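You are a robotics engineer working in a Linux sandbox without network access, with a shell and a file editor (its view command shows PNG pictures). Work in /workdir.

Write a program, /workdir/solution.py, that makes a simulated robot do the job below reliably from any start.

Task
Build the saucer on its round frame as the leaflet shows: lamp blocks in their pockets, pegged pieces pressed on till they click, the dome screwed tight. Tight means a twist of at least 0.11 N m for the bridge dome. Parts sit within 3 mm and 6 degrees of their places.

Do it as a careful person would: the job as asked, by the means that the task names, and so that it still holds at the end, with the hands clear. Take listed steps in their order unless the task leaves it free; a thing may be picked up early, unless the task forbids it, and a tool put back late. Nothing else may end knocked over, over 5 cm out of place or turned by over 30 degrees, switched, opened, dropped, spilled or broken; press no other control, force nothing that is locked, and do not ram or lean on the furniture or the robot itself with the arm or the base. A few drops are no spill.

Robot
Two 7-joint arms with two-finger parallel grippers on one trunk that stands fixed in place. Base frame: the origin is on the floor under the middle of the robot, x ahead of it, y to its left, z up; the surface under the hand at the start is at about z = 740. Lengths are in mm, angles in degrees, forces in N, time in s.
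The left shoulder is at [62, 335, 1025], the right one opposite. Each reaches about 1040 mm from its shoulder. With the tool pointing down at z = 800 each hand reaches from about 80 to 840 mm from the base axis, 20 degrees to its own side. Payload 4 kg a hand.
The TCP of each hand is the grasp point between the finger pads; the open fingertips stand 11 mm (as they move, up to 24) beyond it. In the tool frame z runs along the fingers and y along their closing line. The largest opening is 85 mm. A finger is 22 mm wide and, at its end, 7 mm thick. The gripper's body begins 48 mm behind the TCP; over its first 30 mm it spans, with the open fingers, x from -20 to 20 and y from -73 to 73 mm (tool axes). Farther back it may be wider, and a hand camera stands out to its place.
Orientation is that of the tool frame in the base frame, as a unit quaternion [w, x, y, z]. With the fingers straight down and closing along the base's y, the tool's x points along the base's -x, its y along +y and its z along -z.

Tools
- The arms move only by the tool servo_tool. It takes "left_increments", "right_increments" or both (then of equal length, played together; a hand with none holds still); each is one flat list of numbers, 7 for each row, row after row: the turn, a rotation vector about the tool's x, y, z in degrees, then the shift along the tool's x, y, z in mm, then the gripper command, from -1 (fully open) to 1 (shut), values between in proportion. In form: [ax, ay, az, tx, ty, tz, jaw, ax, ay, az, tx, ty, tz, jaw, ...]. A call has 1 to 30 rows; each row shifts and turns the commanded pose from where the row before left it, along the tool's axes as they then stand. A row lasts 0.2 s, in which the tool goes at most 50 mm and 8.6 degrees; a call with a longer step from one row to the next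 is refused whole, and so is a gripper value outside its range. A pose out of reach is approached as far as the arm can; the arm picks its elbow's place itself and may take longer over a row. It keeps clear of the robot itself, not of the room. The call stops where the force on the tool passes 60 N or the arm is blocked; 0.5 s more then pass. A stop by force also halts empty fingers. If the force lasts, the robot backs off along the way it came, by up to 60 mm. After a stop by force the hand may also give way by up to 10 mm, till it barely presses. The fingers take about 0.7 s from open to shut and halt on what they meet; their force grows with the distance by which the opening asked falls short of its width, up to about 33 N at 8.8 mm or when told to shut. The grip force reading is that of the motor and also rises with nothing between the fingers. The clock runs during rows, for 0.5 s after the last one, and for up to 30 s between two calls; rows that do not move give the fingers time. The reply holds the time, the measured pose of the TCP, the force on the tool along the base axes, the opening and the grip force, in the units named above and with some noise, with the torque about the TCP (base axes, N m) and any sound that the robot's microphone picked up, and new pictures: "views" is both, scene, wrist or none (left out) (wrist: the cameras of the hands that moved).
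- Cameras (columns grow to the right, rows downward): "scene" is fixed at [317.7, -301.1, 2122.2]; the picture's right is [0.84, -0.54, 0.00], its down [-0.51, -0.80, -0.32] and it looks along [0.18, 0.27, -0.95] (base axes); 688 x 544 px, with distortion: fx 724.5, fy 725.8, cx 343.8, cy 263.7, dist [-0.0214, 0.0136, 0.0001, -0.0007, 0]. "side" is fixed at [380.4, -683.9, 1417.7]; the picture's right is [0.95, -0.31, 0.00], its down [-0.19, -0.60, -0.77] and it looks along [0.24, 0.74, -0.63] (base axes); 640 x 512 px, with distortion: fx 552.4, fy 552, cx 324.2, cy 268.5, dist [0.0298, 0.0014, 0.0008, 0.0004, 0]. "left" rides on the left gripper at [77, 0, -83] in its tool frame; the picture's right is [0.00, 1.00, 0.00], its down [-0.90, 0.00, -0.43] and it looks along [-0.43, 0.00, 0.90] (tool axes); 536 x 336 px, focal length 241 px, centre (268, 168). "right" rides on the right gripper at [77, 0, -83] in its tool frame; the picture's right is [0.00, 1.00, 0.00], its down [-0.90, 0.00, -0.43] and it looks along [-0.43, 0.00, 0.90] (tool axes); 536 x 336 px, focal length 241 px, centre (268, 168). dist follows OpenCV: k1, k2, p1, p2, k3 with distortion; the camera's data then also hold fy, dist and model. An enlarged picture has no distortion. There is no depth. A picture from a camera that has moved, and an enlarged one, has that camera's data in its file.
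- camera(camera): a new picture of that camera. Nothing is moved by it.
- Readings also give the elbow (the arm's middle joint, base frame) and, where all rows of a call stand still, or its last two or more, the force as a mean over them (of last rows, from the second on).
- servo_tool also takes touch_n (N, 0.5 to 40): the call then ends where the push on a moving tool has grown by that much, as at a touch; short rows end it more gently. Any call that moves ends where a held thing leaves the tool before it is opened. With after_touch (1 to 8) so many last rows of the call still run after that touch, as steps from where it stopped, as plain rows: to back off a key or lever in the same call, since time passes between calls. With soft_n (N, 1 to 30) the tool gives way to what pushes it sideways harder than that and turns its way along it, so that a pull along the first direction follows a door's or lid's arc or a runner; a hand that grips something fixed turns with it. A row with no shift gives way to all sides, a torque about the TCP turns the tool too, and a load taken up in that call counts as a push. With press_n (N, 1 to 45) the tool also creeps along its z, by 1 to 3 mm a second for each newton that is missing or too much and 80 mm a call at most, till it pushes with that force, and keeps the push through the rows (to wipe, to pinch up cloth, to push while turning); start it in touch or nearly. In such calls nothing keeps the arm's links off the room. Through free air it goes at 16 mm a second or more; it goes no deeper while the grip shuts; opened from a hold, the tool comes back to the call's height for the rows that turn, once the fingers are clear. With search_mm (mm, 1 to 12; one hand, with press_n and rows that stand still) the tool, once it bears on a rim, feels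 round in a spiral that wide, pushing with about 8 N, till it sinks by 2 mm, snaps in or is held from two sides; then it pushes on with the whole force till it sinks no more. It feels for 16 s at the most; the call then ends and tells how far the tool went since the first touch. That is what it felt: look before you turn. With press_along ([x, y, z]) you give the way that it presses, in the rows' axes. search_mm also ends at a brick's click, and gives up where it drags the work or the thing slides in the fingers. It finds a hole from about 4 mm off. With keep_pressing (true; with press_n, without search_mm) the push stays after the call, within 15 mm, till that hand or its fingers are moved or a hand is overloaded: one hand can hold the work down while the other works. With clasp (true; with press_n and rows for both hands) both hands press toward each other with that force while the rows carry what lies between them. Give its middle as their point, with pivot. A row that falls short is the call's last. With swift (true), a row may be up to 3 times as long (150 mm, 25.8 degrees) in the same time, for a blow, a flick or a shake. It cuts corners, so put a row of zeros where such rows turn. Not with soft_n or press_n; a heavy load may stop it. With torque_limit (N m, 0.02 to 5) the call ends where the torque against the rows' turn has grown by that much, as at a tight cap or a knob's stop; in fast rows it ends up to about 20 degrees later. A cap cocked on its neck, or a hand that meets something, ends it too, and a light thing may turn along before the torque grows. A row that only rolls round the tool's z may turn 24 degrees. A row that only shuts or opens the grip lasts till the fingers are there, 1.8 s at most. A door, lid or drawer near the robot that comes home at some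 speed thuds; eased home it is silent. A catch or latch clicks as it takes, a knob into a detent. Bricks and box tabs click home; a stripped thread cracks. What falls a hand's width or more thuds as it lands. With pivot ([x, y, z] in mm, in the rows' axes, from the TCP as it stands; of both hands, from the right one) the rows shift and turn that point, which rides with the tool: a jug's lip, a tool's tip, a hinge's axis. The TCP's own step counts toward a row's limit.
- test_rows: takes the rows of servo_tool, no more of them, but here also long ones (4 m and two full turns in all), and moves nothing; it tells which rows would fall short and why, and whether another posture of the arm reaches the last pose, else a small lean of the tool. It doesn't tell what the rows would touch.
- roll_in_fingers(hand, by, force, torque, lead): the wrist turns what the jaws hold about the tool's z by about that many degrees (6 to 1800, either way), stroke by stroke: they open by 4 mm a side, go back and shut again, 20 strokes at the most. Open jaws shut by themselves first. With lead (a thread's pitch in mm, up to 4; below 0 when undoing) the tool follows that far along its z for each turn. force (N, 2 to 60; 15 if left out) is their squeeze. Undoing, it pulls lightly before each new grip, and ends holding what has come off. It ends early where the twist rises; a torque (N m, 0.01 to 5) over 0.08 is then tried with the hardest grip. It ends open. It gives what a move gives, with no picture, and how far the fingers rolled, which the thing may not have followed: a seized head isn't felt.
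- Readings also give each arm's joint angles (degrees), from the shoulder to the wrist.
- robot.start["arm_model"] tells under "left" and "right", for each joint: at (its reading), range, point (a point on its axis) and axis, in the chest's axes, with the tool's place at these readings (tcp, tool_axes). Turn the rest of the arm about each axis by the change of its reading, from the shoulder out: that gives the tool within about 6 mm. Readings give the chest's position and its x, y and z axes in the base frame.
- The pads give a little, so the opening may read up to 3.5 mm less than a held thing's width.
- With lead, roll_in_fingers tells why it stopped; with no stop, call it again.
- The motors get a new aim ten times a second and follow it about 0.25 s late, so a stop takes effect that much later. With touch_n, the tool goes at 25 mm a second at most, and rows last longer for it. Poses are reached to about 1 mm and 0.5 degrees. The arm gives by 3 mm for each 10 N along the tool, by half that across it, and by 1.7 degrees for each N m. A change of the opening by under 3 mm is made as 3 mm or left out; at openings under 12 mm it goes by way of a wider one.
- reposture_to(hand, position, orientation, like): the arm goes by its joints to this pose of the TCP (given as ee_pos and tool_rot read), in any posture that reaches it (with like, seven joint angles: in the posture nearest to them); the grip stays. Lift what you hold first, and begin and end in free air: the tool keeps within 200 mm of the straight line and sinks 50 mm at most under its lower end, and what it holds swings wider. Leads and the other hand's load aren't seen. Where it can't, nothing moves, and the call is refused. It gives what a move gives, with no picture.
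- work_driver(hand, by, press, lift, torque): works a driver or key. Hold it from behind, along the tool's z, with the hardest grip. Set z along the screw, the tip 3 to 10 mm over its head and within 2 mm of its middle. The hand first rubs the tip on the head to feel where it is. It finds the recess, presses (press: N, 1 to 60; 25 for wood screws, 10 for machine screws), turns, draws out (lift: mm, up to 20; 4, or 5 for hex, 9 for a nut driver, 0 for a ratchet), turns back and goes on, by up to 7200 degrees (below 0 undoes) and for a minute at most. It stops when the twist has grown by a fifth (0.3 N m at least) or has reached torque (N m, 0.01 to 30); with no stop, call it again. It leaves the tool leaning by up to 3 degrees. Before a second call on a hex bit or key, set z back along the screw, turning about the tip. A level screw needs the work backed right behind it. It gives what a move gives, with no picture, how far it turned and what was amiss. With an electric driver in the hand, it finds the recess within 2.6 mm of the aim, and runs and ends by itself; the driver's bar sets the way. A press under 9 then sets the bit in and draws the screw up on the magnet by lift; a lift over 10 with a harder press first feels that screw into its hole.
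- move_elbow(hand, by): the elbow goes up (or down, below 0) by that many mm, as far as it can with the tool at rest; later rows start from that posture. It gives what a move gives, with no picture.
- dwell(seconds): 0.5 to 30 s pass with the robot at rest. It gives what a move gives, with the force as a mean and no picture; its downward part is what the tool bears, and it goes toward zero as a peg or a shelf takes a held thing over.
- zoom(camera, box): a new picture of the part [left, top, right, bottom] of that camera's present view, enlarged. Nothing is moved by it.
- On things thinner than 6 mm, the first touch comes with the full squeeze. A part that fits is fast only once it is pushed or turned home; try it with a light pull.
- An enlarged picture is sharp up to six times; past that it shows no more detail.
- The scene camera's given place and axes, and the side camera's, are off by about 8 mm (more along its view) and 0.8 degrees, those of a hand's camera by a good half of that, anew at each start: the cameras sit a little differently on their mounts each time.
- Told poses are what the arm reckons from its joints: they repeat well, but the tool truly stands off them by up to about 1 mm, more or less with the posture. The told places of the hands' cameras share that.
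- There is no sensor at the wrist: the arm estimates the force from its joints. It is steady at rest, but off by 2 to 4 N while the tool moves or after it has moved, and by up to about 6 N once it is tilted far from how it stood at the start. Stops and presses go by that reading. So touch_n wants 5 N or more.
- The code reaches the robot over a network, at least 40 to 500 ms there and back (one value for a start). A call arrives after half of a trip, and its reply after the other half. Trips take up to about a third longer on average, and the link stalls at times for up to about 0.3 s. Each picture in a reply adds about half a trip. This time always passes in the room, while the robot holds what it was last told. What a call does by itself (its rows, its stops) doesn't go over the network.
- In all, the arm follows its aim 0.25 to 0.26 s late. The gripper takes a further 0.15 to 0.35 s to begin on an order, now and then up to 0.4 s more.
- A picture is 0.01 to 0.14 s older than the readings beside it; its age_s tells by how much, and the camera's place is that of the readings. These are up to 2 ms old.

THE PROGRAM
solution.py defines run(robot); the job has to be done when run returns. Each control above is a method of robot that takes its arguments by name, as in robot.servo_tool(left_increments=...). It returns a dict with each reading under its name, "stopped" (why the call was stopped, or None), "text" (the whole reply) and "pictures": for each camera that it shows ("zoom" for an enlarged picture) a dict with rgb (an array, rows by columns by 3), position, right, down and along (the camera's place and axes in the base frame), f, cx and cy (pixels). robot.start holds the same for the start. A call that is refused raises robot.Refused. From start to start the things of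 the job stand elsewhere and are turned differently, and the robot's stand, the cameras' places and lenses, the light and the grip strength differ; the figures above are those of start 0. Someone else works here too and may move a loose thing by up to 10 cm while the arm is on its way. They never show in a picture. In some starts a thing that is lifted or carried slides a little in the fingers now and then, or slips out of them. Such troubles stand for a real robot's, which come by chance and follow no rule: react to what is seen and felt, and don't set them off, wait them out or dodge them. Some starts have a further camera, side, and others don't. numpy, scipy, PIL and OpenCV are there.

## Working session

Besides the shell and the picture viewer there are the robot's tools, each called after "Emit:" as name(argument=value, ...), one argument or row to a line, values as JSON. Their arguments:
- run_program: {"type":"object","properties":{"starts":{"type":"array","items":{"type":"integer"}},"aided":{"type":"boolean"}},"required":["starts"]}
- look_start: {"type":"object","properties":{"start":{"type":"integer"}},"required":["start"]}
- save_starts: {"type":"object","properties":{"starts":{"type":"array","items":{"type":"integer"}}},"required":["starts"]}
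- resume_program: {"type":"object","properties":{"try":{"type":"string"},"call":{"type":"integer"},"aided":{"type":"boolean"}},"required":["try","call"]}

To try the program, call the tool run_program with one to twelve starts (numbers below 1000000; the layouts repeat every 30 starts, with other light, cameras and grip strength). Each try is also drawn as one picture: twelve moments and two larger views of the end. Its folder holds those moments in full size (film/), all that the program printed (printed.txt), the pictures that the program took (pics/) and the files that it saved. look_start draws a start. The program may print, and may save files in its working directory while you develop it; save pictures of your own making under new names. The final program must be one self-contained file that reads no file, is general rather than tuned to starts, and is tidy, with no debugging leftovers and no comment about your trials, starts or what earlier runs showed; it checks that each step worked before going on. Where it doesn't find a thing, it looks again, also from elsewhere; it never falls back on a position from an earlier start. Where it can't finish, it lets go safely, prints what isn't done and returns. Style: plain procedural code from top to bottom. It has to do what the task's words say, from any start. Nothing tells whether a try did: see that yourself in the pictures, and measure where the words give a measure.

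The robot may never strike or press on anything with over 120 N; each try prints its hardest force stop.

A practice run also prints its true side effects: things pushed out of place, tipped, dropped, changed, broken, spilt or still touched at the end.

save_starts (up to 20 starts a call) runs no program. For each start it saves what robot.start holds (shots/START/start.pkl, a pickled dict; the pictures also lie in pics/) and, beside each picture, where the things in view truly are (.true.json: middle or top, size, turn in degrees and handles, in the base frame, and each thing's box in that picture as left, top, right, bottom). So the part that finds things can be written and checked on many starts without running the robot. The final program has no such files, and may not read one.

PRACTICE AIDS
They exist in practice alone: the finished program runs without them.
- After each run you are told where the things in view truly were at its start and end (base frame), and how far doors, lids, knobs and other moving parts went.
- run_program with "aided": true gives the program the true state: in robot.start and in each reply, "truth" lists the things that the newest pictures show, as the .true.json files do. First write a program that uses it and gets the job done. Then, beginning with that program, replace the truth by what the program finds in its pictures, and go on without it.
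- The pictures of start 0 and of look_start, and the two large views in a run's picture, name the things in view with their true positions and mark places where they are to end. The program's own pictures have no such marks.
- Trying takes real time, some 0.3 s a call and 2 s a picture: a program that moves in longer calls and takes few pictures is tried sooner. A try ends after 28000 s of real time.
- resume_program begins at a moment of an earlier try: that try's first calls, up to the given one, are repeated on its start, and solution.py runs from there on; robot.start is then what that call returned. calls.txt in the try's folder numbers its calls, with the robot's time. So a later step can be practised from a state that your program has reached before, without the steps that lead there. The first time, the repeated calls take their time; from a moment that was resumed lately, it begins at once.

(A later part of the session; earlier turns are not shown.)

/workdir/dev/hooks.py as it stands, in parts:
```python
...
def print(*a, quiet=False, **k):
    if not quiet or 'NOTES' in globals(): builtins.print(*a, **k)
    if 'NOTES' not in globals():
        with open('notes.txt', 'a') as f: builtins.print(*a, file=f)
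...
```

Emit:
run_program(
  starts=[18,22,23,26,1,3,6,7,8,9,10,12],
)

```text
start 18: the program ran to its end; ended at 229 s after 97 calls; force stops 0; side effects: none; picture: runs/020_start18/film.png
truly, at the start (base frame, mm): window lamp block middle [356.0, 65.0, 756.0], turned 0.0 degrees; window lamp block middle [376.0, 23.0, 756.0], turned 131.0 degrees; window lamp block middle [333.0, 26.0, 756.0], turned 26.0 degrees; window lamp block middle [319.0, -70.0, 752.0], turned 19.0 degrees; window lamp block middle [361.0, -26.0, 756.0], turned -157.0 degrees; window lamp block middle [319.0, -126.0, 752.0], turned -38.0 degrees; bridge tower middle [545.0, -390.0, 768.0], turned -90.0 degrees; red hatch deck panel middle [488.0, 174.0, 757.0], turned -126.0 degrees; yellow hatch deck panel middle [347.0, 321.0, 757.0], turned -156.0 degrees; blue hatch deck panel middle [672.0, 326.0, 754.0], turned 75.0 degrees; green hatch deck panel middle [486.0, 318.0, 757.0], turned 64.0 degrees; orange hatch deck panel middle [634.0, 185.0, 757.0], turned 18.0 degrees; black hatch deck panel middle [390.0, 170.0, 757.0], turned -53.0 degrees; purple band hull piece middle [610.0, -236.0, 764.0], turned -156.0 degrees; white band hull piece middle [317.0, -378.0, 761.0], turned -85.0 degrees; teal band hull piece middle [404.0, -242.0, 764.0], turned 156.0 degrees
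truly, at the end (base frame, mm): window lamp block middle [356.0, 65.0, 756.0], turned 0.0 degrees; window lamp block middle [376.0, 23.0, 756.0], turned 131.0 degrees; window lamp block middle [333.0, 26.0, 756.0], turned 26.0 degrees; window lamp block middle [319.0, -70.0, 752.0], turned 19.0 degrees; window lamp block middle [361.0, -26.0, 756.0], turned -157.0 degrees; window lamp block middle [319.0, -126.0, 752.0], turned -38.0 degrees; bridge tower middle [545.0, -390.0, 768.0], turned -90.0 degrees; red hatch deck panel middle [488.0, 174.0, 757.0], turned -126.0 degrees; yellow hatch deck panel middle [347.0, 321.0, 757.0], turned -156.0 degrees; blue hatch deck panel middle [672.0, 326.0, 754.0], turned 75.0 degrees; green hatch deck panel middle [486.0, 318.0, 757.0], turned 64.0 degrees; orange hatch deck panel middle [634.0, 185.0, 757.0], turned 18.0 degrees; black hatch deck panel middle [390.0, 170.0, 757.0], turned -53.0 degrees; purple band hull piece middle [610.0, -236.0, 764.0], turned -156.0 degrees; white band hull piece middle [317.0, -378.0, 761.0], turned -85.0 degrees; teal band hull piece middle [404.0, -242.0, 764.0], turned 156.0 degrees
the arm was stopped on its way
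Not done: lamp, lamp, lamp, lamp, lamp, lamp, board, yellow panel, blue panel, red panel, black panel, orange panel, green panel, teal hull, white hull, purple hull, wedge, tower, dome, beacon

start 22: the program ran to its end; ended at 1998 s after 771 calls; force stops 0; side effects: none; picture: runs/020_start22/film.png
truly, at the start (base frame, mm): window lamp block middle [437.0, 66.0, 756.0], turned 31.0 degrees; window lamp block middle [456.0, 23.0, 756.0], turned 0.0 degrees; window lamp block middle [419.0, 7.0, 746.0], turned -105.0 degrees; window lamp block middle [463.0, -44.0, 756.0], turned 48.0 degrees; window lamp block middle [413.0, -229.0, 746.0], turned -128.0 degrees; window lamp block middle [413.0, -301.0, 744.0], turned 50.0 degrees; bridge tower middle [492.0, -431.0, 768.0], turned -166.0 degrees; red hatch deck panel middle [588.0, 174.0, 757.0], turned -126.0 degrees; yellow hatch deck panel middle [434.0, 379.0, 753.0], turned 129.0 degrees; blue hatch deck panel middle [772.0, 303.0, 754.0], turned 165.0 degrees; green hatch deck panel middle [568.0, 327.0, 757.0], turned -92.0 degrees; orange hatch deck panel middle [681.0, 171.0, 757.0], turned 8.0 degrees; black hatch deck panel middle [442.0, 189.0, 757.0], turned 130.0 degrees; purple band hull piece middle [811.0, -366.0, 754.0], turned -112.0 degrees; white band hull piece middle [490.0, -254.0, 764.0], turned 87.0 degrees; teal band hull piece middle [587.0, -255.0, 764.0], turned -22.0 degrees
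truly, at the end (base frame, mm): window lamp block middle [693.0, -101.0, 759.0], turned 50.0 degrees; window lamp block middle [538.0, 4.0, 759.0], turned 62.0 degrees; window lamp block middle [611.0, -134.0, 759.0], turned 174.0 degrees; window lamp block middle [693.0, 20.0, 759.0], turned -50.0 degrees; window lamp block middle [612.0, 53.0, 759.0], turned -174.0 degrees; window lamp block middle [538.0, -84.0, 759.0], turned -63.0 degrees; bridge tower middle [621.0, -40.0, 776.0], turned -166.0 degrees; red hatch deck panel middle [692.0, 21.0, 765.0], turned -90.0 degrees; yellow hatch deck panel middle [610.0, 48.0, 765.0], turned -90.0 degrees; blue hatch deck panel middle [542.0, 8.0, 766.0], turned -90.0 degrees; green hatch deck panel middle [542.0, -89.0, 766.0], turned -90.0 degrees; orange hatch deck panel middle [610.0, -128.0, 765.0], turned -90.0 degrees; black hatch deck panel middle [692.0, -102.0, 765.0], turned -90.0 degrees; purple band hull piece middle [636.0, -2.0, 772.0], turned -90.0 degrees; white band hull piece middle [578.0, -40.0, 772.0], turned -90.0 degrees; teal band hull piece middle [636.0, -79.0, 773.0], turned -90.0 degrees
white hull: it has slid too far in the fingers
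white hull: it has slid too far in the fingers
beacon: it has slid too far in the fingers
beacon: it has slid too far in the fingers
beacon: it has slid too far in the fingers
The saucer is built.

start 23: the program ran to its end; ended at 2111 s after 870 calls; force stops 0; side effects: none; picture: runs/020_start23/film.png
truly, at the start (base frame, mm): window lamp block middle [351.0, 109.0, 744.0], turned 50.0 degrees; window lamp block middle [427.0, 177.0, 756.0], turned 50.0 degrees; window lamp block middle [364.0, 3.0, 744.0], turned -104.0 degrees; window lamp block middle [369.0, 348.0, 744.0], turned 88.0 degrees; window lamp block middle [367.0, -272.0, 751.0], turned -21.0 degrees; window lamp block middle [353.0, 63.0, 744.0], turned 59.0 degrees; bridge tower middle [571.0, -296.0, 768.0], turned 111.0 degrees; red hatch deck panel middle [538.0, 274.0, 757.0], turned -126.0 degrees; yellow hatch deck panel middle [407.0, 454.0, 757.0], turned 113.0 degrees; blue hatch deck panel middle [688.0, 466.0, 757.0], turned -113.0 degrees; green hatch deck panel middle [536.0, 418.0, 757.0], turned 64.0 degrees; orange hatch deck panel middle [675.0, 316.0, 757.0], turned -67.0 degrees; black hatch deck panel middle [385.0, 264.0, 757.0], turned -11.0 degrees; purple band hull piece middle [677.0, -245.0, 764.0], turned -84.0 degrees; white band hull piece middle [419.0, -171.0, 764.0], turned 72.0 degrees; teal band hull piece middle [537.0, -155.0, 764.0], turned -22.0 degrees
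truly, at the end (base frame, mm): window lamp block middle [643.0, 120.0, 759.0], turned -50.0 degrees; window lamp block middle [561.0, 153.0, 759.0], turned 6.0 degrees; window lamp block middle [561.0, -34.0, 759.0], turned -6.0 degrees; window lamp block middle [487.0, 15.0, 759.0], turned 118.0 degrees; window lamp block middle [488.0, 104.0, 759.0], turned 62.0 degrees; window lamp block middle [642.0, -1.0, 759.0], turned 50.0 degrees; bridge tower middle [571.0, 59.0, 776.0], turned 141.0 degrees; red hatch deck panel middle [642.0, 121.0, 765.0], turned -90.0 degrees; yellow hatch deck panel middle [560.0, 148.0, 766.0], turned -90.0 degrees; blue hatch deck panel middle [492.0, 108.0, 765.0], turned -90.0 degrees; green hatch deck panel middle [492.0, 11.0, 766.0], turned -90.0 degrees; orange hatch deck panel middle [560.0, -28.0, 765.0], turned -90.0 degrees; black hatch deck panel middle [641.0, -2.0, 765.0], turned -90.0 degrees; purple band hull piece middle [585.0, 98.0, 772.0], turned -90.0 degrees; white band hull piece middle [527.0, 60.0, 772.0], turned -90.0 degrees; teal band hull piece middle [585.0, 21.0, 772.0], turned -90.0 degrees
lamp: it is no longer where it was
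blue panel: it has slid too far in the fingers
beacon: it would not go home
beacon: it has slid too far in the fingers
beacon: it has slid too far in the fingers
beacon: it has slid too far in the fingers
The saucer is built.

start 26: the program ran to its end; ended at 1382 s after 622 calls; force stops 0; side effects: none; picture: runs/020_start26/film.png
truly, at the start (base frame, mm): window lamp block middle [315.0, 44.0, 756.0], turned 176.0 degrees; window lamp block middle [306.0, 123.0, 756.0], turned 0.0 degrees; window lamp block middle [306.0, 81.0, 756.0], turned 0.0 degrees; window lamp block middle [268.0, 51.0, 752.0], turned -36.0 degrees; window lamp block middle [323.0, 159.0, 756.0], turned 22.0 degrees; window lamp block middle [259.0, 122.0, 744.0], turned 59.0 degrees; bridge tower middle [413.0, -282.0, 768.0], turned 48.0 degrees; red hatch deck panel middle [438.0, 274.0, 757.0], turned -126.0 degrees; yellow hatch deck panel middle [328.0, 489.0, 756.0], turned 176.0 degrees; blue hatch deck panel middle [584.0, 416.0, 757.0], turned 4.0 degrees; green hatch deck panel middle [428.0, 417.0, 757.0], turned 171.0 degrees; orange hatch deck panel middle [602.0, 236.0, 757.0], turned 100.0 degrees; black hatch deck panel middle [294.0, 277.0, 757.0], turned -129.0 degrees; purple band hull piece middle [592.0, -149.0, 764.0], turned -1.0 degrees; white band hull piece middle [289.0, -135.0, 764.0], turned 62.0 degrees; teal band hull piece middle [394.0, -129.0, 764.0], turned 172.0 degrees
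truly, at the end (base frame, mm): window lamp block middle [542.0, 122.0, 759.0], turned 130.0 degrees; window lamp block middle [542.0, 0.0, 759.0], turned 50.0 degrees; window lamp block middle [387.0, 105.0, 759.0], turned 62.0 degrees; window lamp block middle [461.0, -33.0, 759.0], turned -6.0 degrees; window lamp block middle [460.0, 154.0, 759.0], turned 6.0 degrees; window lamp block middle [387.0, 16.0, 759.0], turned -62.0 degrees; bridge tower middle [471.0, 61.0, 776.0], turned 50.0 degrees; red hatch deck panel middle [541.0, 123.0, 765.0], turned -90.0 degrees; yellow hatch deck panel middle [459.0, 149.0, 766.0], turned -90.0 degrees; blue hatch deck panel middle [391.0, 109.0, 766.0], turned -90.0 degrees; green hatch deck panel middle [391.0, 12.0, 765.0], turned -90.0 degrees; orange hatch deck panel middle [460.0, -27.0, 765.0], turned -90.0 degrees; black hatch deck panel middle [541.0, -1.0, 766.0], turned -90.0 degrees; purple band hull piece middle [485.0, 99.0, 772.0], turned -90.0 degrees; white band hull piece middle [427.0, 61.0, 773.0], turned -90.0 degrees; teal band hull piece middle [485.0, 22.0, 772.0], turned -90.0 degrees
The saucer is built.

start 1: the program ran to its end; ended at 1395 s after 658 calls; force stops 0; side effects: none; picture: runs/020_start1/film.png
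truly, at the start (base frame, mm): window lamp block middle [420.0, 138.0, 752.0], turned -177.0 degrees; window lamp block middle [439.0, 187.0, 756.0], turned 100.0 degrees; window lamp block middle [485.0, 191.0, 756.0], turned 90.0 degrees; window lamp block middle [456.0, -11.0, 756.0], turned 0.0 degrees; window lamp block middle [416.0, -56.0, 744.0], turned -114.0 degrees; window lamp block middle [456.0, -95.0, 756.0], turned 0.0 degrees; bridge tower middle [652.0, -387.0, 768.0], turned -95.0 degrees; red hatch deck panel middle [588.0, 224.0, 757.0], turned -126.0 degrees; yellow hatch deck panel middle [460.0, 424.0, 757.0], turned -39.0 degrees; blue hatch deck panel middle [722.0, 362.0, 757.0], turned 147.0 degrees; green hatch deck panel middle [586.0, 368.0, 757.0], turned 64.0 degrees; orange hatch deck panel middle [744.0, 207.0, 757.0], turned -26.0 degrees; black hatch deck panel middle [455.0, 263.0, 757.0], turned -176.0 degrees; purple band hull piece middle [761.0, -237.0, 762.0], turned -37.0 degrees; white band hull piece middle [451.0, -188.0, 764.0], turned -133.0 degrees; teal band hull piece middle [624.0, -243.0, 764.0], turned 131.0 degrees
truly, at the end (base frame, mm): window lamp block middle [610.0, -84.0, 759.0], turned 174.0 degrees; window lamp block middle [611.0, 104.0, 759.0], turned -174.0 degrees; window lamp block middle [538.0, 55.0, 759.0], turned -118.0 degrees; window lamp block middle [693.0, -51.0, 759.0], turned 50.0 degrees; window lamp block middle [537.0, -34.0, 759.0], turned -62.0 degrees; window lamp block middle [693.0, 71.0, 759.0], turned -50.0 degrees; bridge tower middle [621.0, 10.0, 776.0], turned 85.0 degrees; red hatch deck panel middle [691.0, 72.0, 766.0], turned -90.0 degrees; yellow hatch deck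 panel middle [610.0, 98.0, 765.0], turned -90.0 degrees; blue hatch deck panel middle [542.0, 59.0, 765.0], turned -90.0 degrees; green hatch deck panel middle [542.0, -39.0, 766.0], turned -90.0 degrees; orange hatch deck panel middle [610.0, -78.0, 766.0], turned -90.0 degrees; black hatch deck panel middle [692.0, -52.0, 765.0], turned -90.0 degrees; purple band hull piece middle [636.0, 49.0, 772.0], turned -90.0 degrees; white band hull piece middle [577.0, 10.0, 772.0], turned -90.0 degrees; teal band hull piece middle [636.0, -28.0, 772.0], turned -90.0 degrees
yellow panel: it has slid too far in the fingers
beacon: it has slid too far in the fingers
The saucer is built.

start 3: the program ran to its end; ended at 1662 s after 735 calls; force stops 0; side effects: none; picture: runs/020_start3/film.png
truly, at the start (base frame, mm): window lamp block middle [261.0, -1.0, 744.0], turned 89.0 degrees; window lamp block middle [261.0, -134.0, 744.0], turned -76.0 degrees; window lamp block middle [303.0, -86.0, 756.0], turned 129.0 degrees; window lamp block middle [267.0, 64.0, 746.0], turned 88.0 degrees; window lamp block middle [284.0, -377.0, 756.0], turned 169.0 degrees; window lamp block middle [311.0, -44.0, 756.0], turned 97.0 degrees; bridge tower middle [482.0, -428.0, 768.0], turned 15.0 degrees; red hatch deck panel middle [438.0, 174.0, 757.0], turned -126.0 degrees; yellow hatch deck panel middle [301.0, 326.0, 757.0], turned 111.0 degrees; blue hatch deck panel middle [573.0, 284.0, 757.0], turned -164.0 degrees; green hatch deck panel middle [436.0, 318.0, 757.0], turned 64.0 degrees; orange hatch deck panel middle [586.0, 162.0, 757.0], turned 126.0 degrees; black hatch deck panel middle [293.0, 188.0, 757.0], turned 119.0 degrees; purple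 band hull piece middle [588.0, -235.0, 764.0], turned -130.0 degrees; white band hull piece middle [285.0, -232.0, 764.0], turned 139.0 degrees; teal band hull piece middle [437.0, -255.0, 764.0], turned -22.0 degrees
truly, at the end (base frame, mm): window lamp block middle [543.0, -101.0, 759.0], turned -130.0 degrees; window lamp block middle [461.0, -134.0, 759.0], turned -6.0 degrees; window lamp block middle [461.0, 54.0, 759.0], turned -174.0 degrees; window lamp block middle [387.0, 4.0, 759.0], turned 62.0 degrees; window lamp block middle [542.0, 21.0, 759.0], turned 131.0 degrees; window lamp block middle [388.0, -85.0, 759.0], turned 118.0 degrees; bridge tower middle [471.0, -40.0, 776.0], turned 15.0 degrees; red hatch deck panel middle [541.0, 22.0, 766.0], turned -90.0 degrees; yellow hatch deck panel middle [460.0, 48.0, 765.0], turned -90.0 degrees; blue hatch deck panel middle [391.0, 8.0, 766.0], turned -90.0 degrees; green hatch deck panel middle [392.0, -89.0, 765.0], turned -90.0 degrees; orange hatch deck panel middle [460.0, -128.0, 765.0], turned -90.0 degrees; black hatch deck panel middle [541.0, -102.0, 765.0], turned -90.0 degrees; purple band hull piece middle [485.0, -1.0, 772.0], turned -90.0 degrees; white band hull piece middle [427.0, -40.0, 772.0], turned -90.0 degrees; teal band hull piece middle [486.0, -78.0, 772.0], turned -90.0 degrees
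lamp: it is no longer where it was
yellow panel: the fingers missed it
yellow panel: the fingers missed it
yellow panel: the fingers missed it
The saucer is built.

start 6: the program ran to its end; ended at 1424 s after 675 calls; force stops 0; side effects: none; picture: runs/020_start6/film.png
truly, at the start (base frame, mm): window lamp block middle [351.0, 181.0, 756.0], turned 31.0 degrees; window lamp block middle [366.0, 144.0, 756.0], turned -141.0 degrees; window lamp block middle [317.0, 82.0, 744.0], turned -82.0 degrees; window lamp block middle [356.0, 39.0, 756.0], turned 0.0 degrees; window lamp block middle [317.0, 0.0, 744.0], turned 120.0 degrees; window lamp block middle [367.0, 99.0, 756.0], turned 3.0 degrees; bridge tower middle [545.0, -290.0, 768.0], turned -90.0 degrees; red hatch deck panel middle [488.0, 274.0, 757.0], turned -126.0 degrees; yellow hatch deck panel middle [355.0, 465.0, 757.0], turned 146.0 degrees; blue hatch deck panel middle [664.0, 466.0, 753.0], turned -56.0 degrees; green hatch deck panel middle [486.0, 418.0, 757.0], turned 64.0 degrees; orange hatch deck panel middle [642.0, 261.0, 757.0], turned -106.0 degrees; black hatch deck panel middle [390.0, 270.0, 757.0], turned -53.0 degrees; purple band hull piece middle [653.0, -223.0, 763.0], turned 79.0 degrees; white band hull piece middle [389.0, -171.0, 764.0], turned 61.0 degrees; teal band hull piece middle [515.0, -146.0, 764.0], turned -43.0 degrees
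truly, at the end (base frame, mm): window lamp block middle [593.0, 0.0, 759.0], turned 50.0 degrees; window lamp block middle [593.0, 120.0, 759.0], turned 130.0 degrees; window lamp block middle [510.0, -33.0, 759.0], turned 174.0 degrees; window lamp block middle [438.0, 104.0, 759.0], turned 62.0 degrees; window lamp block middle [512.0, 154.0, 759.0], turned 6.0 degrees; bridge tower middle [521.0, 60.0, 776.0], turned -90.0 degrees; red hatch deck panel middle [592.0, 122.0, 765.0], turned -90.0 degrees; yellow hatch deck panel middle [510.0, 148.0, 766.0], turned -90.0 degrees; blue hatch deck panel middle [442.0, 109.0, 765.0], turned -90.0 degrees; green hatch deck panel middle [442.0, 12.0, 766.0], turned -90.0 degrees; orange hatch deck panel middle [510.0, -28.0, 765.0], turned -90.0 degrees; black hatch deck panel middle [591.0, -2.0, 765.0], turned -90.0 degrees; purple band hull piece middle [536.0, 99.0, 772.0], turned -90.0 degrees; white band hull piece middle [477.0, 60.0, 772.0], turned -90.0 degrees; teal band hull piece middle [536.0, 22.0, 772.0], turned -90.0 degrees; engine spine middle [593.0, 60.0, 779.0], turned -90.0 degrees
The saucer is built.

start 7: the program ran to its end; ended at 1291 s after 614 calls; force stops 0; side effects: none; picture: runs/020_start7/film.png
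truly, at the start (base frame, mm): window lamp block middle [369.0, 65.0, 746.0], turned -104.0 degrees; window lamp block middle [399.0, -64.0, 756.0], turned -3.0 degrees; window lamp block middle [397.0, -29.0, 756.0], turned 146.0 degrees; window lamp block middle [366.0, 11.0, 746.0], turned -70.0 degrees; window lamp block middle [406.0, -103.0, 756.0], turned 0.0 degrees; window lamp block middle [392.0, -137.0, 756.0], turned -27.0 degrees; bridge tower middle [610.0, -446.0, 768.0], turned 175.0 degrees; red hatch deck panel middle [538.0, 174.0, 757.0], turned -126.0 degrees; yellow hatch deck panel middle [405.0, 359.0, 757.0], turned -127.0 degrees; blue hatch deck panel middle [733.0, 300.0, 753.0], turned 6.0 degrees; green hatch deck panel middle [536.0, 318.0, 757.0], turned 64.0 degrees; orange hatch deck panel middle [688.0, 144.0, 757.0], turned 74.0 degrees; black hatch deck panel middle [440.0, 170.0, 757.0], turned -53.0 degrees; purple band hull piece middle [637.0, -255.0, 764.0], turned -155.0 degrees; white band hull piece middle [417.0, -249.0, 764.0], turned -55.0 degrees; teal band hull piece middle [537.0, -255.0, 764.0], turned -22.0 degrees
truly, at the end (base frame, mm): window lamp block middle [562.0, -134.0, 759.0], turned 174.0 degrees; window lamp block middle [643.0, -101.0, 759.0], turned 50.0 degrees; window lamp block middle [643.0, 21.0, 759.0], turned 130.0 degrees; window lamp block middle [489.0, -84.0, 759.0], turned 118.0 degrees; window lamp block middle [488.0, 4.0, 759.0], turned 63.0 degrees; window lamp block middle [561.0, 54.0, 759.0], turned 6.0 degrees; bridge tower middle [571.0, -40.0, 776.0], turned -154.0 degrees; red hatch deck panel middle [642.0, 22.0, 766.0], turned -90.0 degrees; yellow hatch deck panel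 middle [560.0, 48.0, 765.0], turned -90.0 degrees; blue hatch deck panel middle [492.0, 8.0, 765.0], turned -90.0 degrees; green hatch deck panel middle [493.0, -89.0, 765.0], turned -90.0 degrees; orange hatch deck panel middle [561.0, -128.0, 765.0], turned -90.0 degrees; black hatch deck panel middle [642.0, -102.0, 765.0], turned -90.0 degrees; purple band hull piece middle [586.0, -2.0, 772.0], turned -90.0 degrees; white band hull piece middle [528.0, -40.0, 772.0], turned -90.0 degrees; teal band hull piece middle [586.0, -78.0, 772.0], turned -90.0 degrees
board: it can't be made out in the fingers
The saucer is built.

start 8: the program ran to its end; ended at 1363 s after 578 calls; force stops 0; side effects: none; picture: runs/020_start8/film.png
truly, at the start (base frame, mm): window lamp block middle [419.0, 25.0, 744.0], turned 76.0 degrees; window lamp block middle [476.0, -28.0, 756.0], turned 98.0 degrees; window lamp block middle [478.0, 23.0, 756.0], turned 103.0 degrees; window lamp block middle [419.0, -88.0, 752.0], turned 1.0 degrees; window lamp block middle [456.0, -153.0, 756.0], turned 0.0 degrees; window lamp block middle [448.0, -61.0, 756.0], turned -172.0 degrees; bridge tower middle [634.0, -471.0, 768.0], turned 0.0 degrees; red hatch deck panel middle [588.0, 124.0, 757.0], turned -126.0 degrees; yellow hatch deck panel middle [455.0, 317.0, 757.0], turned -70.0 degrees; blue hatch deck panel middle [755.0, 323.0, 754.0], turned -161.0 degrees; green hatch deck panel middle [597.0, 262.0, 757.0], turned 178.0 degrees; orange hatch deck panel middle [681.0, 121.0, 757.0], turned 8.0 degrees; black hatch deck panel middle [433.0, 124.0, 757.0], turned -65.0 degrees; purple band hull piece middle [813.0, -449.0, 754.0], turned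 -131.0 degrees; white band hull piece middle [449.0, -297.0, 764.0], turned -137.0 degrees; teal band hull piece middle [587.0, -305.0, 764.0], turned -22.0 degrees
truly, at the end (base frame, mm): window lamp block middle [537.0, -134.0, 759.0], turned -62.0 degrees; window lamp block middle [693.0, -151.0, 759.0], turned -130.0 degrees; window lamp block middle [611.0, 4.0, 759.0], turned -174.0 degrees; window lamp block middle [611.0, -184.0, 759.0], turned -6.0 degrees; window lamp block middle [537.0, -45.0, 759.0], turned 62.0 degrees; window lamp block middle [693.0, -29.0, 759.0], turned 130.0 degrees; bridge tower middle [621.0, -90.0, 776.0], turned 0.0 degrees; red hatch deck panel middle [691.0, -28.0, 766.0], turned -90.0 degrees; yellow hatch deck panel middle [610.0, -2.0, 765.0], turned -90.0 degrees; blue hatch deck panel middle [542.0, -41.0, 765.0], turned -90.0 degrees; green hatch deck panel middle [542.0, -138.0, 766.0], turned -90.0 degrees; orange hatch deck panel middle [610.0, -178.0, 765.0], turned -90.0 degrees; black hatch deck panel middle [692.0, -151.0, 765.0], turned -90.0 degrees; purple band hull piece middle [636.0, -51.0, 772.0], turned -90.0 degrees; white band hull piece middle [577.0, -90.0, 772.0], turned -90.0 degrees; teal band hull piece middle [636.0, -128.0, 772.0], turned -90.0 degrees
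The saucer is built.

start 9: the program ran to its end; ended at 1439 s after 654 calls; force stops 0; side effects: none; picture: runs/020_start9/film.png
truly, at the start (base frame, mm): window lamp block middle [401.0, 200.0, 756.0], turned -30.0 degrees; window lamp block middle [366.0, 20.0, 744.0], turned -80.0 degrees; window lamp block middle [428.0, 40.0, 756.0], turned 178.0 degrees; window lamp block middle [381.0, -143.0, 756.0], turned -48.0 degrees; window lamp block middle [385.0, -332.0, 756.0], turned 169.0 degrees; window lamp block middle [419.0, 2.0, 756.0], turned -79.0 degrees; bridge tower middle [571.0, -293.0, 768.0], turned -99.0 degrees; red hatch deck panel middle [538.0, 274.0, 757.0], turned -126.0 degrees; yellow hatch deck panel middle [409.0, 489.0, 755.0], turned -39.0 degrees; blue hatch deck panel middle [728.0, 411.0, 753.0], turned 82.0 degrees; green hatch deck panel middle [536.0, 418.0, 757.0], turned 64.0 degrees; orange hatch deck panel middle [631.0, 271.0, 757.0], turned 8.0 degrees; black hatch deck panel middle [402.0, 292.0, 757.0], turned -173.0 degrees; purple band hull piece middle [637.0, -155.0, 764.0], turned -155.0 degrees; white band hull piece middle [440.0, -154.0, 764.0], turned 87.0 degrees; teal band hull piece middle [537.0, -155.0, 764.0], turned -22.0 degrees
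truly, at the end (base frame, mm): window lamp block middle [561.0, 154.0, 759.0], turned 6.0 degrees; window lamp block middle [487.0, 17.0, 759.0], turned 118.0 degrees; window lamp block middle [642.0, 121.0, 759.0], turned 130.0 degrees; window lamp block middle [561.0, -34.0, 759.0], turned -6.0 degrees; window lamp block middle [642.0, -1.0, 759.0], turned -130.0 degrees; window lamp block middle [487.0, 105.0, 759.0], turned 62.0 degrees; bridge tower middle [570.0, 60.0, 776.0], turned -99.0 degrees; red hatch deck panel middle [641.0, 122.0, 766.0], turned -90.0 degrees; yellow hatch deck panel middle [559.0, 148.0, 766.0], turned -90.0 degrees; blue hatch deck panel middle [491.0, 109.0, 765.0], turned -90.0 degrees; green hatch deck panel middle [491.0, 12.0, 766.0], turned -90.0 degrees; orange hatch deck panel middle [560.0, -28.0, 766.0], turned -90.0 degrees; black hatch deck panel middle [641.0, -2.0, 765.0], turned -90.0 degrees; purple band hull piece middle [585.0, 99.0, 772.0], turned -90.0 degrees; white band hull piece middle [527.0, 60.0, 772.0], turned -90.0 degrees; teal band hull piece middle [585.0, 22.0, 772.0], turned -90.0 degrees
beacon: it has slid too far in the fingers
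beacon: it has slid too far in the fingers
beacon: it has slid too far in the fingers
beacon: it has slid too far in the fingers
The saucer is built.

start 10: the program ran to its end; ended at 1841 s after 739 calls; force stops 0; side effects: none; picture: runs/020_start10/film.png
truly, at the start (base frame, mm): window lamp block middle [315.0, 164.0, 744.0], turned -9.0 degrees; window lamp block middle [355.0, 81.0, 756.0], turned -48.0 degrees; window lamp block middle [367.0, 41.0, 756.0], turned -166.0 degrees; window lamp block middle [318.0, -48.0, 746.0], turned -113.0 degrees; window lamp block middle [313.0, -8.0, 744.0], turned 33.0 degrees; window lamp block middle [374.0, 167.0, 756.0], turned -73.0 degrees; bridge tower middle [498.0, -372.0, 766.0], turned -43.0 degrees; red hatch deck panel middle [488.0, 274.0, 757.0], turned -126.0 degrees; yellow hatch deck panel middle [363.0, 400.0, 757.0], turned -180.0 degrees; blue hatch deck panel middle [630.0, 403.0, 757.0], turned -88.0 degrees; green hatch deck panel middle [486.0, 418.0, 757.0], turned 64.0 degrees; orange hatch deck panel middle [581.0, 270.0, 757.0], turned 8.0 degrees; black hatch deck panel middle [390.0, 270.0, 757.0], turned -53.0 degrees; purple band hull piece middle [666.0, -242.0, 761.0], turned 52.0 degrees; white band hull piece middle [389.0, -155.0, 764.0], turned 87.0 degrees; teal band hull piece middle [487.0, -155.0, 764.0], turned -22.0 degrees
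truly, at the end (base frame, mm): window lamp block middle [438.0, 16.0, 759.0], turned 118.0 degrees; window lamp block middle [438.0, 104.0, 759.0], turned 63.0 degrees; window lamp block middle [593.0, 120.0, 759.0], turned 130.0 degrees; window lamp block middle [593.0, -1.0, 759.0], turned 50.0 degrees; window lamp block middle [511.0, -34.0, 759.0], turned 174.0 degrees; window lamp block middle [511.0, 154.0, 759.0], turned 6.0 degrees; bridge tower middle [521.0, 60.0, 776.0], turned 45.0 degrees; red hatch deck panel middle [592.0, 122.0, 765.0], turned -90.0 degrees; yellow hatch deck panel middle [510.0, 148.0, 765.0], turned -90.0 degrees; blue hatch deck panel middle [442.0, 108.0, 765.0], turned -90.0 degrees; green hatch deck panel middle [442.0, 11.0, 765.0], turned -90.0 degrees; orange hatch deck panel middle [510.0, -28.0, 766.0], turned -90.0 degrees; black hatch deck panel middle [592.0, -2.0, 765.0], turned -90.0 degrees; purple band hull piece middle [536.0, 98.0, 772.0], turned -90.0 degrees; white band hull piece middle [477.0, 60.0, 772.0], turned -90.0 degrees; teal band hull piece middle [536.0, 21.0, 772.0], turned -90.0 degrees
beacon: it would not go home
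The saucer is built.

start 12: the program ran to its end; ended at 1743 s after 711 calls; force stops 0; side effects: none; picture: runs/020_start12/film.png
truly, at the start (base frame, mm): window lamp block middle [369.0, 16.0, 756.0], turned 129.0 degrees; window lamp block middle [332.0, -19.0, 756.0], turned -84.0 degrees; window lamp block middle [316.0, 48.0, 746.0], turned 55.0 degrees; window lamp block middle [363.0, -57.0, 756.0], turned 151.0 degrees; window lamp block middle [331.0, -226.0, 756.0], turned 63.0 degrees; window lamp block middle [394.0, -193.0, 756.0], turned 20.0 degrees; bridge tower middle [544.0, -302.0, 768.0], turned -123.0 degrees; red hatch deck panel middle [488.0, 274.0, 757.0], turned -126.0 degrees; yellow hatch deck panel middle [368.0, 470.0, 757.0], turned 2.0 degrees; blue hatch deck panel middle [594.0, 472.0, 757.0], turned -12.0 degrees; green hatch deck panel middle [456.0, 428.0, 757.0], turned -91.0 degrees; orange hatch deck panel middle [650.0, 336.0, 757.0], turned -140.0 degrees; black hatch deck panel middle [334.0, 313.0, 757.0], turned -115.0 degrees; purple band hull piece middle [587.0, -155.0, 764.0], turned -155.0 degrees; white band hull piece middle [348.0, -126.0, 764.0], turned -161.0 degrees; teal band hull piece middle [487.0, -155.0, 764.0], turned -22.0 degrees
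truly, at the end (base frame, mm): window lamp block middle [594.0, 120.0, 759.0], turned 130.0 degrees; window lamp block middle [438.0, 16.0, 759.0], turned -62.0 degrees; window lamp block middle [438.0, 104.0, 759.0], turned 63.0 degrees; window lamp block middle [512.0, 153.0, 759.0], turned -174.0 degrees; window lamp block middle [512.0, -34.0, 759.0], turned -6.0 degrees; window lamp block middle [594.0, -1.0, 759.0], turned 50.0 degrees; bridge tower middle [521.0, 60.0, 776.0], turned -123.0 degrees; red hatch deck panel middle [593.0, 122.0, 765.0], turned -90.0 degrees; yellow hatch deck panel middle [511.0, 148.0, 765.0], turned -90.0 degrees; blue hatch deck panel middle [443.0, 108.0, 765.0], turned -90.0 degrees; green hatch deck panel middle [443.0, 12.0, 765.0], turned -90.0 degrees; orange hatch deck panel middle [510.0, -28.0, 766.0], turned -90.0 degrees; black hatch deck panel middle [592.0, -2.0, 765.0], turned -90.0 degrees; purple band hull piece middle [536.0, 99.0, 772.0], turned -90.0 degrees; white band hull piece middle [478.0, 60.0, 772.0], turned -90.0 degrees; teal band hull piece middle [536.0, 22.0, 772.0], turned -90.0 degrees
beacon: it would not go home
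beacon: it would not go home
beacon: it would not go home
The saucer is built.
```

```bash
cd /workdir && tail -8 runs/020_start18/notes.txt | cut -c1-200; tail -9 runs/020_start18/elbows.txt; for r in runs/020*; do python3 - $r <<'E'
import sys,re,numpy as np
v=np.array([[float(x) for x in re.findall(r'-?[\d.]+',l)] for l in open(sys.argv[1]+'/elbows.txt')])
n=sum('move_elbow' in l for l in open(sys.argv[1]+'/elbows.txt'))
print(sys.argv[1],n,'left y max',v[3:,2].max(),'right y min',v[3:,5].min(),'z min',v[3:,3].min(),v[3:,6].min(),'j7',np.abs(v[:,13]).max(),np.abs(v[:,20]).max(),'j4',v[:,10].max(),v[:,17].max())
E
done; grep -h '!!\|reposture' runs/020*/notes.txt | grep -v "rose to" | sort | uniq -c | cut -c1-200; awk '/^19 beacon/,0' runs/020_start12/notes.txt | grep -v "  frame\|  mat" | cut -c1-150 | head -42
```

```text
    inspect lamp left 0.82 [0.82, 0.82, 0.59, 0.57, 0.53, 0.5, 0.49, 0.48] [375.76, 24.01, 757.48] 5.06
    found lamp 0.7 [375.77, 24.01, 757.49] 5.08
    inspect lamp right 0.84 [0.84, 0.72, 0.54, 0.53, 0.52, 0.49, 0.45, 0.35] [318.54, -125.54, 751.36] 37.69
    mat 0.76 [0.18, -0.0, -0.02]
    found lamp 0.66 [318.54, -125.54, 751.36] 37.72
    !! stopped servo_tool stopped in row 11 (left hand): the arm was blocked; the commanded pose is now the measured one
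the arm was stopped on its way
Not done: lamp, lamp, lamp, lamp, lamp, lamp, board, yellow panel, blue panel, red panel, black panel, orange panel, green panel, teal hull, white hull, purple hull, wedge, tower, dome, beacon
195.8 servo_tool [248.1, 222.9, 1386.1] [67.9, -334.1, 1446.1] [31.3, 31.2, -22.4, 110.2, 12.9, 43.1, -60.7] [26.9, 0.1, 42.2, 117.3, -0.5, 62.4, 15.6]
200.0 servo_tool [94.9, 125.9, 1390.8] [67.9, -334.1, 1446.1] [82.0, 29.2, 19.8, 127.7, 45.6, 19.0, -108.3] [26.9, 0.1, 42.2, 117.3, -0.5, 62.4, 15.6]
203.2 servo_tool [268.0, 223.1, 1374.9] [67.9, -334.1, 1446.1] [28.7, 34.1, -21.8, 103.9, 13.5, 46.7, -56.8] [26.9, 0.1, 42.2, 117.3, -0.5, 62.4, 15.6]
209.1 servo_tool [71.0, 340.0, 1445.1] [67.9, -334.1, 1446.1] [-20.4, 1.9, -5.8, 116.1, -0.1, 62.3, 14.8] [26.9, 0.1, 42.2, 117.3, -0.5, 62.4, 15.6]
213.4 servo_tool [71.0, 340.0, 1445.1] [171.7, -256.0, 1423.8] [-20.2, 1.9, -5.9, 116.1, 0.1, 62.3, 14.4] [36.0, 18.3, 15.1, 138.9, -44.2, 22.4, 74.4]
217.7 servo_tool [71.0, 340.0, 1445.1] [167.2, -207.1, 1413.0] [-20.2, 1.9, -5.9, 116.1, 0.1, 62.3, 14.4] [51.0, 22.5, 15.9, 125.3, -5.4, 33.4, 85.0]
223.1 servo_tool [71.0, 340.0, 1445.1] [68.1, -334.0, 1445.8] [-20.2, 1.9, -5.9, 116.1, 0.1, 62.3, 14.4] [28.1, 0.1, 43.4, 117.2, -0.3, 62.4, 15.4]
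226.2 servo_tool [115.0, 410.1, 1434.0] [68.1, -334.0, 1445.8] [-52.0, 13.1, 14.0, 135.4, -32.2, 39.7, 90.7] [28.3, 0.1, 43.3, 117.3, -0.1, 62.3, 15.3]
228.8 servo_tool [69.9, 339.0, 1445.0] [68.1, -334.0, 1445.8] [-20.9, 1.8, -6.8, 116.0, 0.3, 62.3, 13.9] [28.3, 0.1, 43.3, 117.3, -0.1, 62.3, 15.2]
runs/020_start1 37 left y max 480.9 right y min -488.0 z min 1160.1 1148.1 j7 158.1 175.8 j4 138.0 139.9
runs/020_start10 29 left y max 453.2 right y min -435.1 z min 1124.9 1175.9 j7 175.8 175.1 j4 139.7 138.5
runs/020_start12 24 left y max 553.8 right y min -544.0 z min 1129.9 1201.1 j7 165.8 163.2 j4 139.8 139.6
runs/020_start18 9 left y max 410.1 right y min -468.0 z min 1195.1 1266.0 j7 159.6 159.0 j4 138.3 138.9
runs/020_start22 42 left y max 407.9 right y min -548.2 z min 1141.9 1065.8 j7 158.4 156.4 j4 138.6 141.4
runs/020_start23 42 left y max 537.0 right y min -511.0 z min 1189.0 1105.1 j7 151.3 159.7 j4 139.4 140.0
runs/020_start26 34 left y max 516.1 right y min -541.0 z min 1193.2 1201.1 j7 175.7 168.8 j4 139.6 139.0
runs/020_start3 39 left y max 476.0 right y min -579.0 z min 1212.0 1194.2 j7 175.5 169.6 j4 139.0 141.0
runs/020_start6 30 left y max 457.0 right y min -537.8 z min 1179.9 1141.1 j7 160.5 175.7 j4 139.8 139.0
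runs/020_start7 34 left y max 386.0 right y min -554.0 z min 1127.0 1155.1 j7 160.1 164.3 j4 138.4 139.0
runs/020_start8 24 left y max 397.9 right y min -597.0 z min 1110.9 1122.1 j7 175.6 175.4 j4 136.7 138.3
runs/020_start9 29 left y max 460.8 right y min -563.1 z min 1125.1 1121.0 j7 165.6 163.6 j4 139.3 139.1
      1     !! stopped servo_tool stopped in row 11 (left hand): the arm was blocked; the commanded pose is now the measured one
      1     !! stopped servo_tool stopped in row 6 (right hand): the arm was blocked (hand on the other arm); the commanded pose is now the measured one
      7     reposture_to left
     16     reposture_to right
19 beacon t 1268.7 cpu 68
    inspect beacon right 0.9 [0.9, 0.9, 0.57, 0.56, 0.56, 0.52, 0.5, 0.49] [704.14, 7.5, 745.49] 0.25
    sits 106.89 -52.22 0.0
    pregrasp left 5 29.6 4.76 0.77 [-0.4, -0.61, 0.05]
    down None [-0.55, 0.4, -1.65] [0.9, 0.9, 0.7]
    gap 13.3 13.6 [1.1, 1.6, 1.0]
    held 13.3 0.79 [-0.86, -0.05, 0.33] [0.02, 7.6, 0.0]
    held 13.3 0.78 [-0.06, -0.01, 0.01] [-0.02, -0.17, 0.0]
    align 1.42 21.57 0.27
    held 13.3 0.79 [0.02, 0.01, 0.02] [-0.02, -0.09, 0.0]
    align 0.36 12.15 0.35
    touch True [-0.76, -0.0, 6.15] [1.3, -1.1, 1.6] [] 1307.4
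    press ['the left tool went since the first touch: [-0.7, 0.6, -3.4]'] [3.0, 0.6, 7.2] 13.3 1324.8
    end [-0.86, 0.4, 2.45]
    follows [0.1, 0.42, 0.25]
    held 13.3 0.74 [-0.07, -0.05, -0.3] [0.02, -1.02, -0.0]
    held 13.3 0.79 [0.07, 0.04, 0.12] [-0.02, -0.43, 0.0]
    align 1.22 13.87 1.19
    held 13.3 0.82 [-0.04, -0.02, -0.0] [-0.01, -0.23, 0.0]
    align 0.44 11.75 0.08
    touch True [-0.39, 0.41, 4.95] [1.2, 0.5, 2.6] [] 1339.6
    press ['the left tool went since the first touch: [-1.2, 1.0, -2.8]'] [2.9, -3.9, 8.0] 13.3 1357.0
    end [-1.59, 1.81, 1.85]
    follows [0.0, 0.34, 0.14]
    held 13.3 0.82 [0.06, -0.01, -0.27] [0.03, -0.59, -0.0]
    held 13.3 0.78 [0.02, 0.01, 0.16] [0.01, 0.39, -0.0]
    align 0.72 12.26 0.56
    touch True [0.68, -0.12, 5.55] [1.2, 1.1, 2.3] [] 1370.6
    press ['the left tool went since the first touch: [-1.9, 0.7, -4.5]'] [-1.2, -0.7, 10.0] 13.3 1388.1
    end [-1.02, 0.68, 0.95]
    follows [-0.49, -0.29, 0.05]
    held 13.3 0.8 [-0.07, -0.02, -0.25] [0.02, -1.2, 0.0]
beacon: it would not go home
    lowered None [-0.39, 0.46, 0.02] [1.4, -0.5, 1.7] 0.73 0.0
    inspect beacon left 0.83 [0.83, 0.83, 0.53, 0.49, 0.49, 0.45, 0.45, 0.42] [704.94, 7.19, 746.92] 0.3
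    sits 107.79 -52.26 0.0
    pregrasp left 5 29.6 4.73 0.86 [0.17, -0.12, 0.04]
    down None [-0.35, 1.08, -2.6] [1.2, -0.1, 0.8]
    gap 13.3 13.6 [1.6, 0.8, 1.9]
    held 13.3 0.78 [-2.48, -0.04, 2.78] [-0.04, 7.43, -0.0]
    held 13.3 0.78 [-0.02, -0.03, 0.03] [-0.04, -0.28, 0.0]
    align 1.26 23.03 0.5
```

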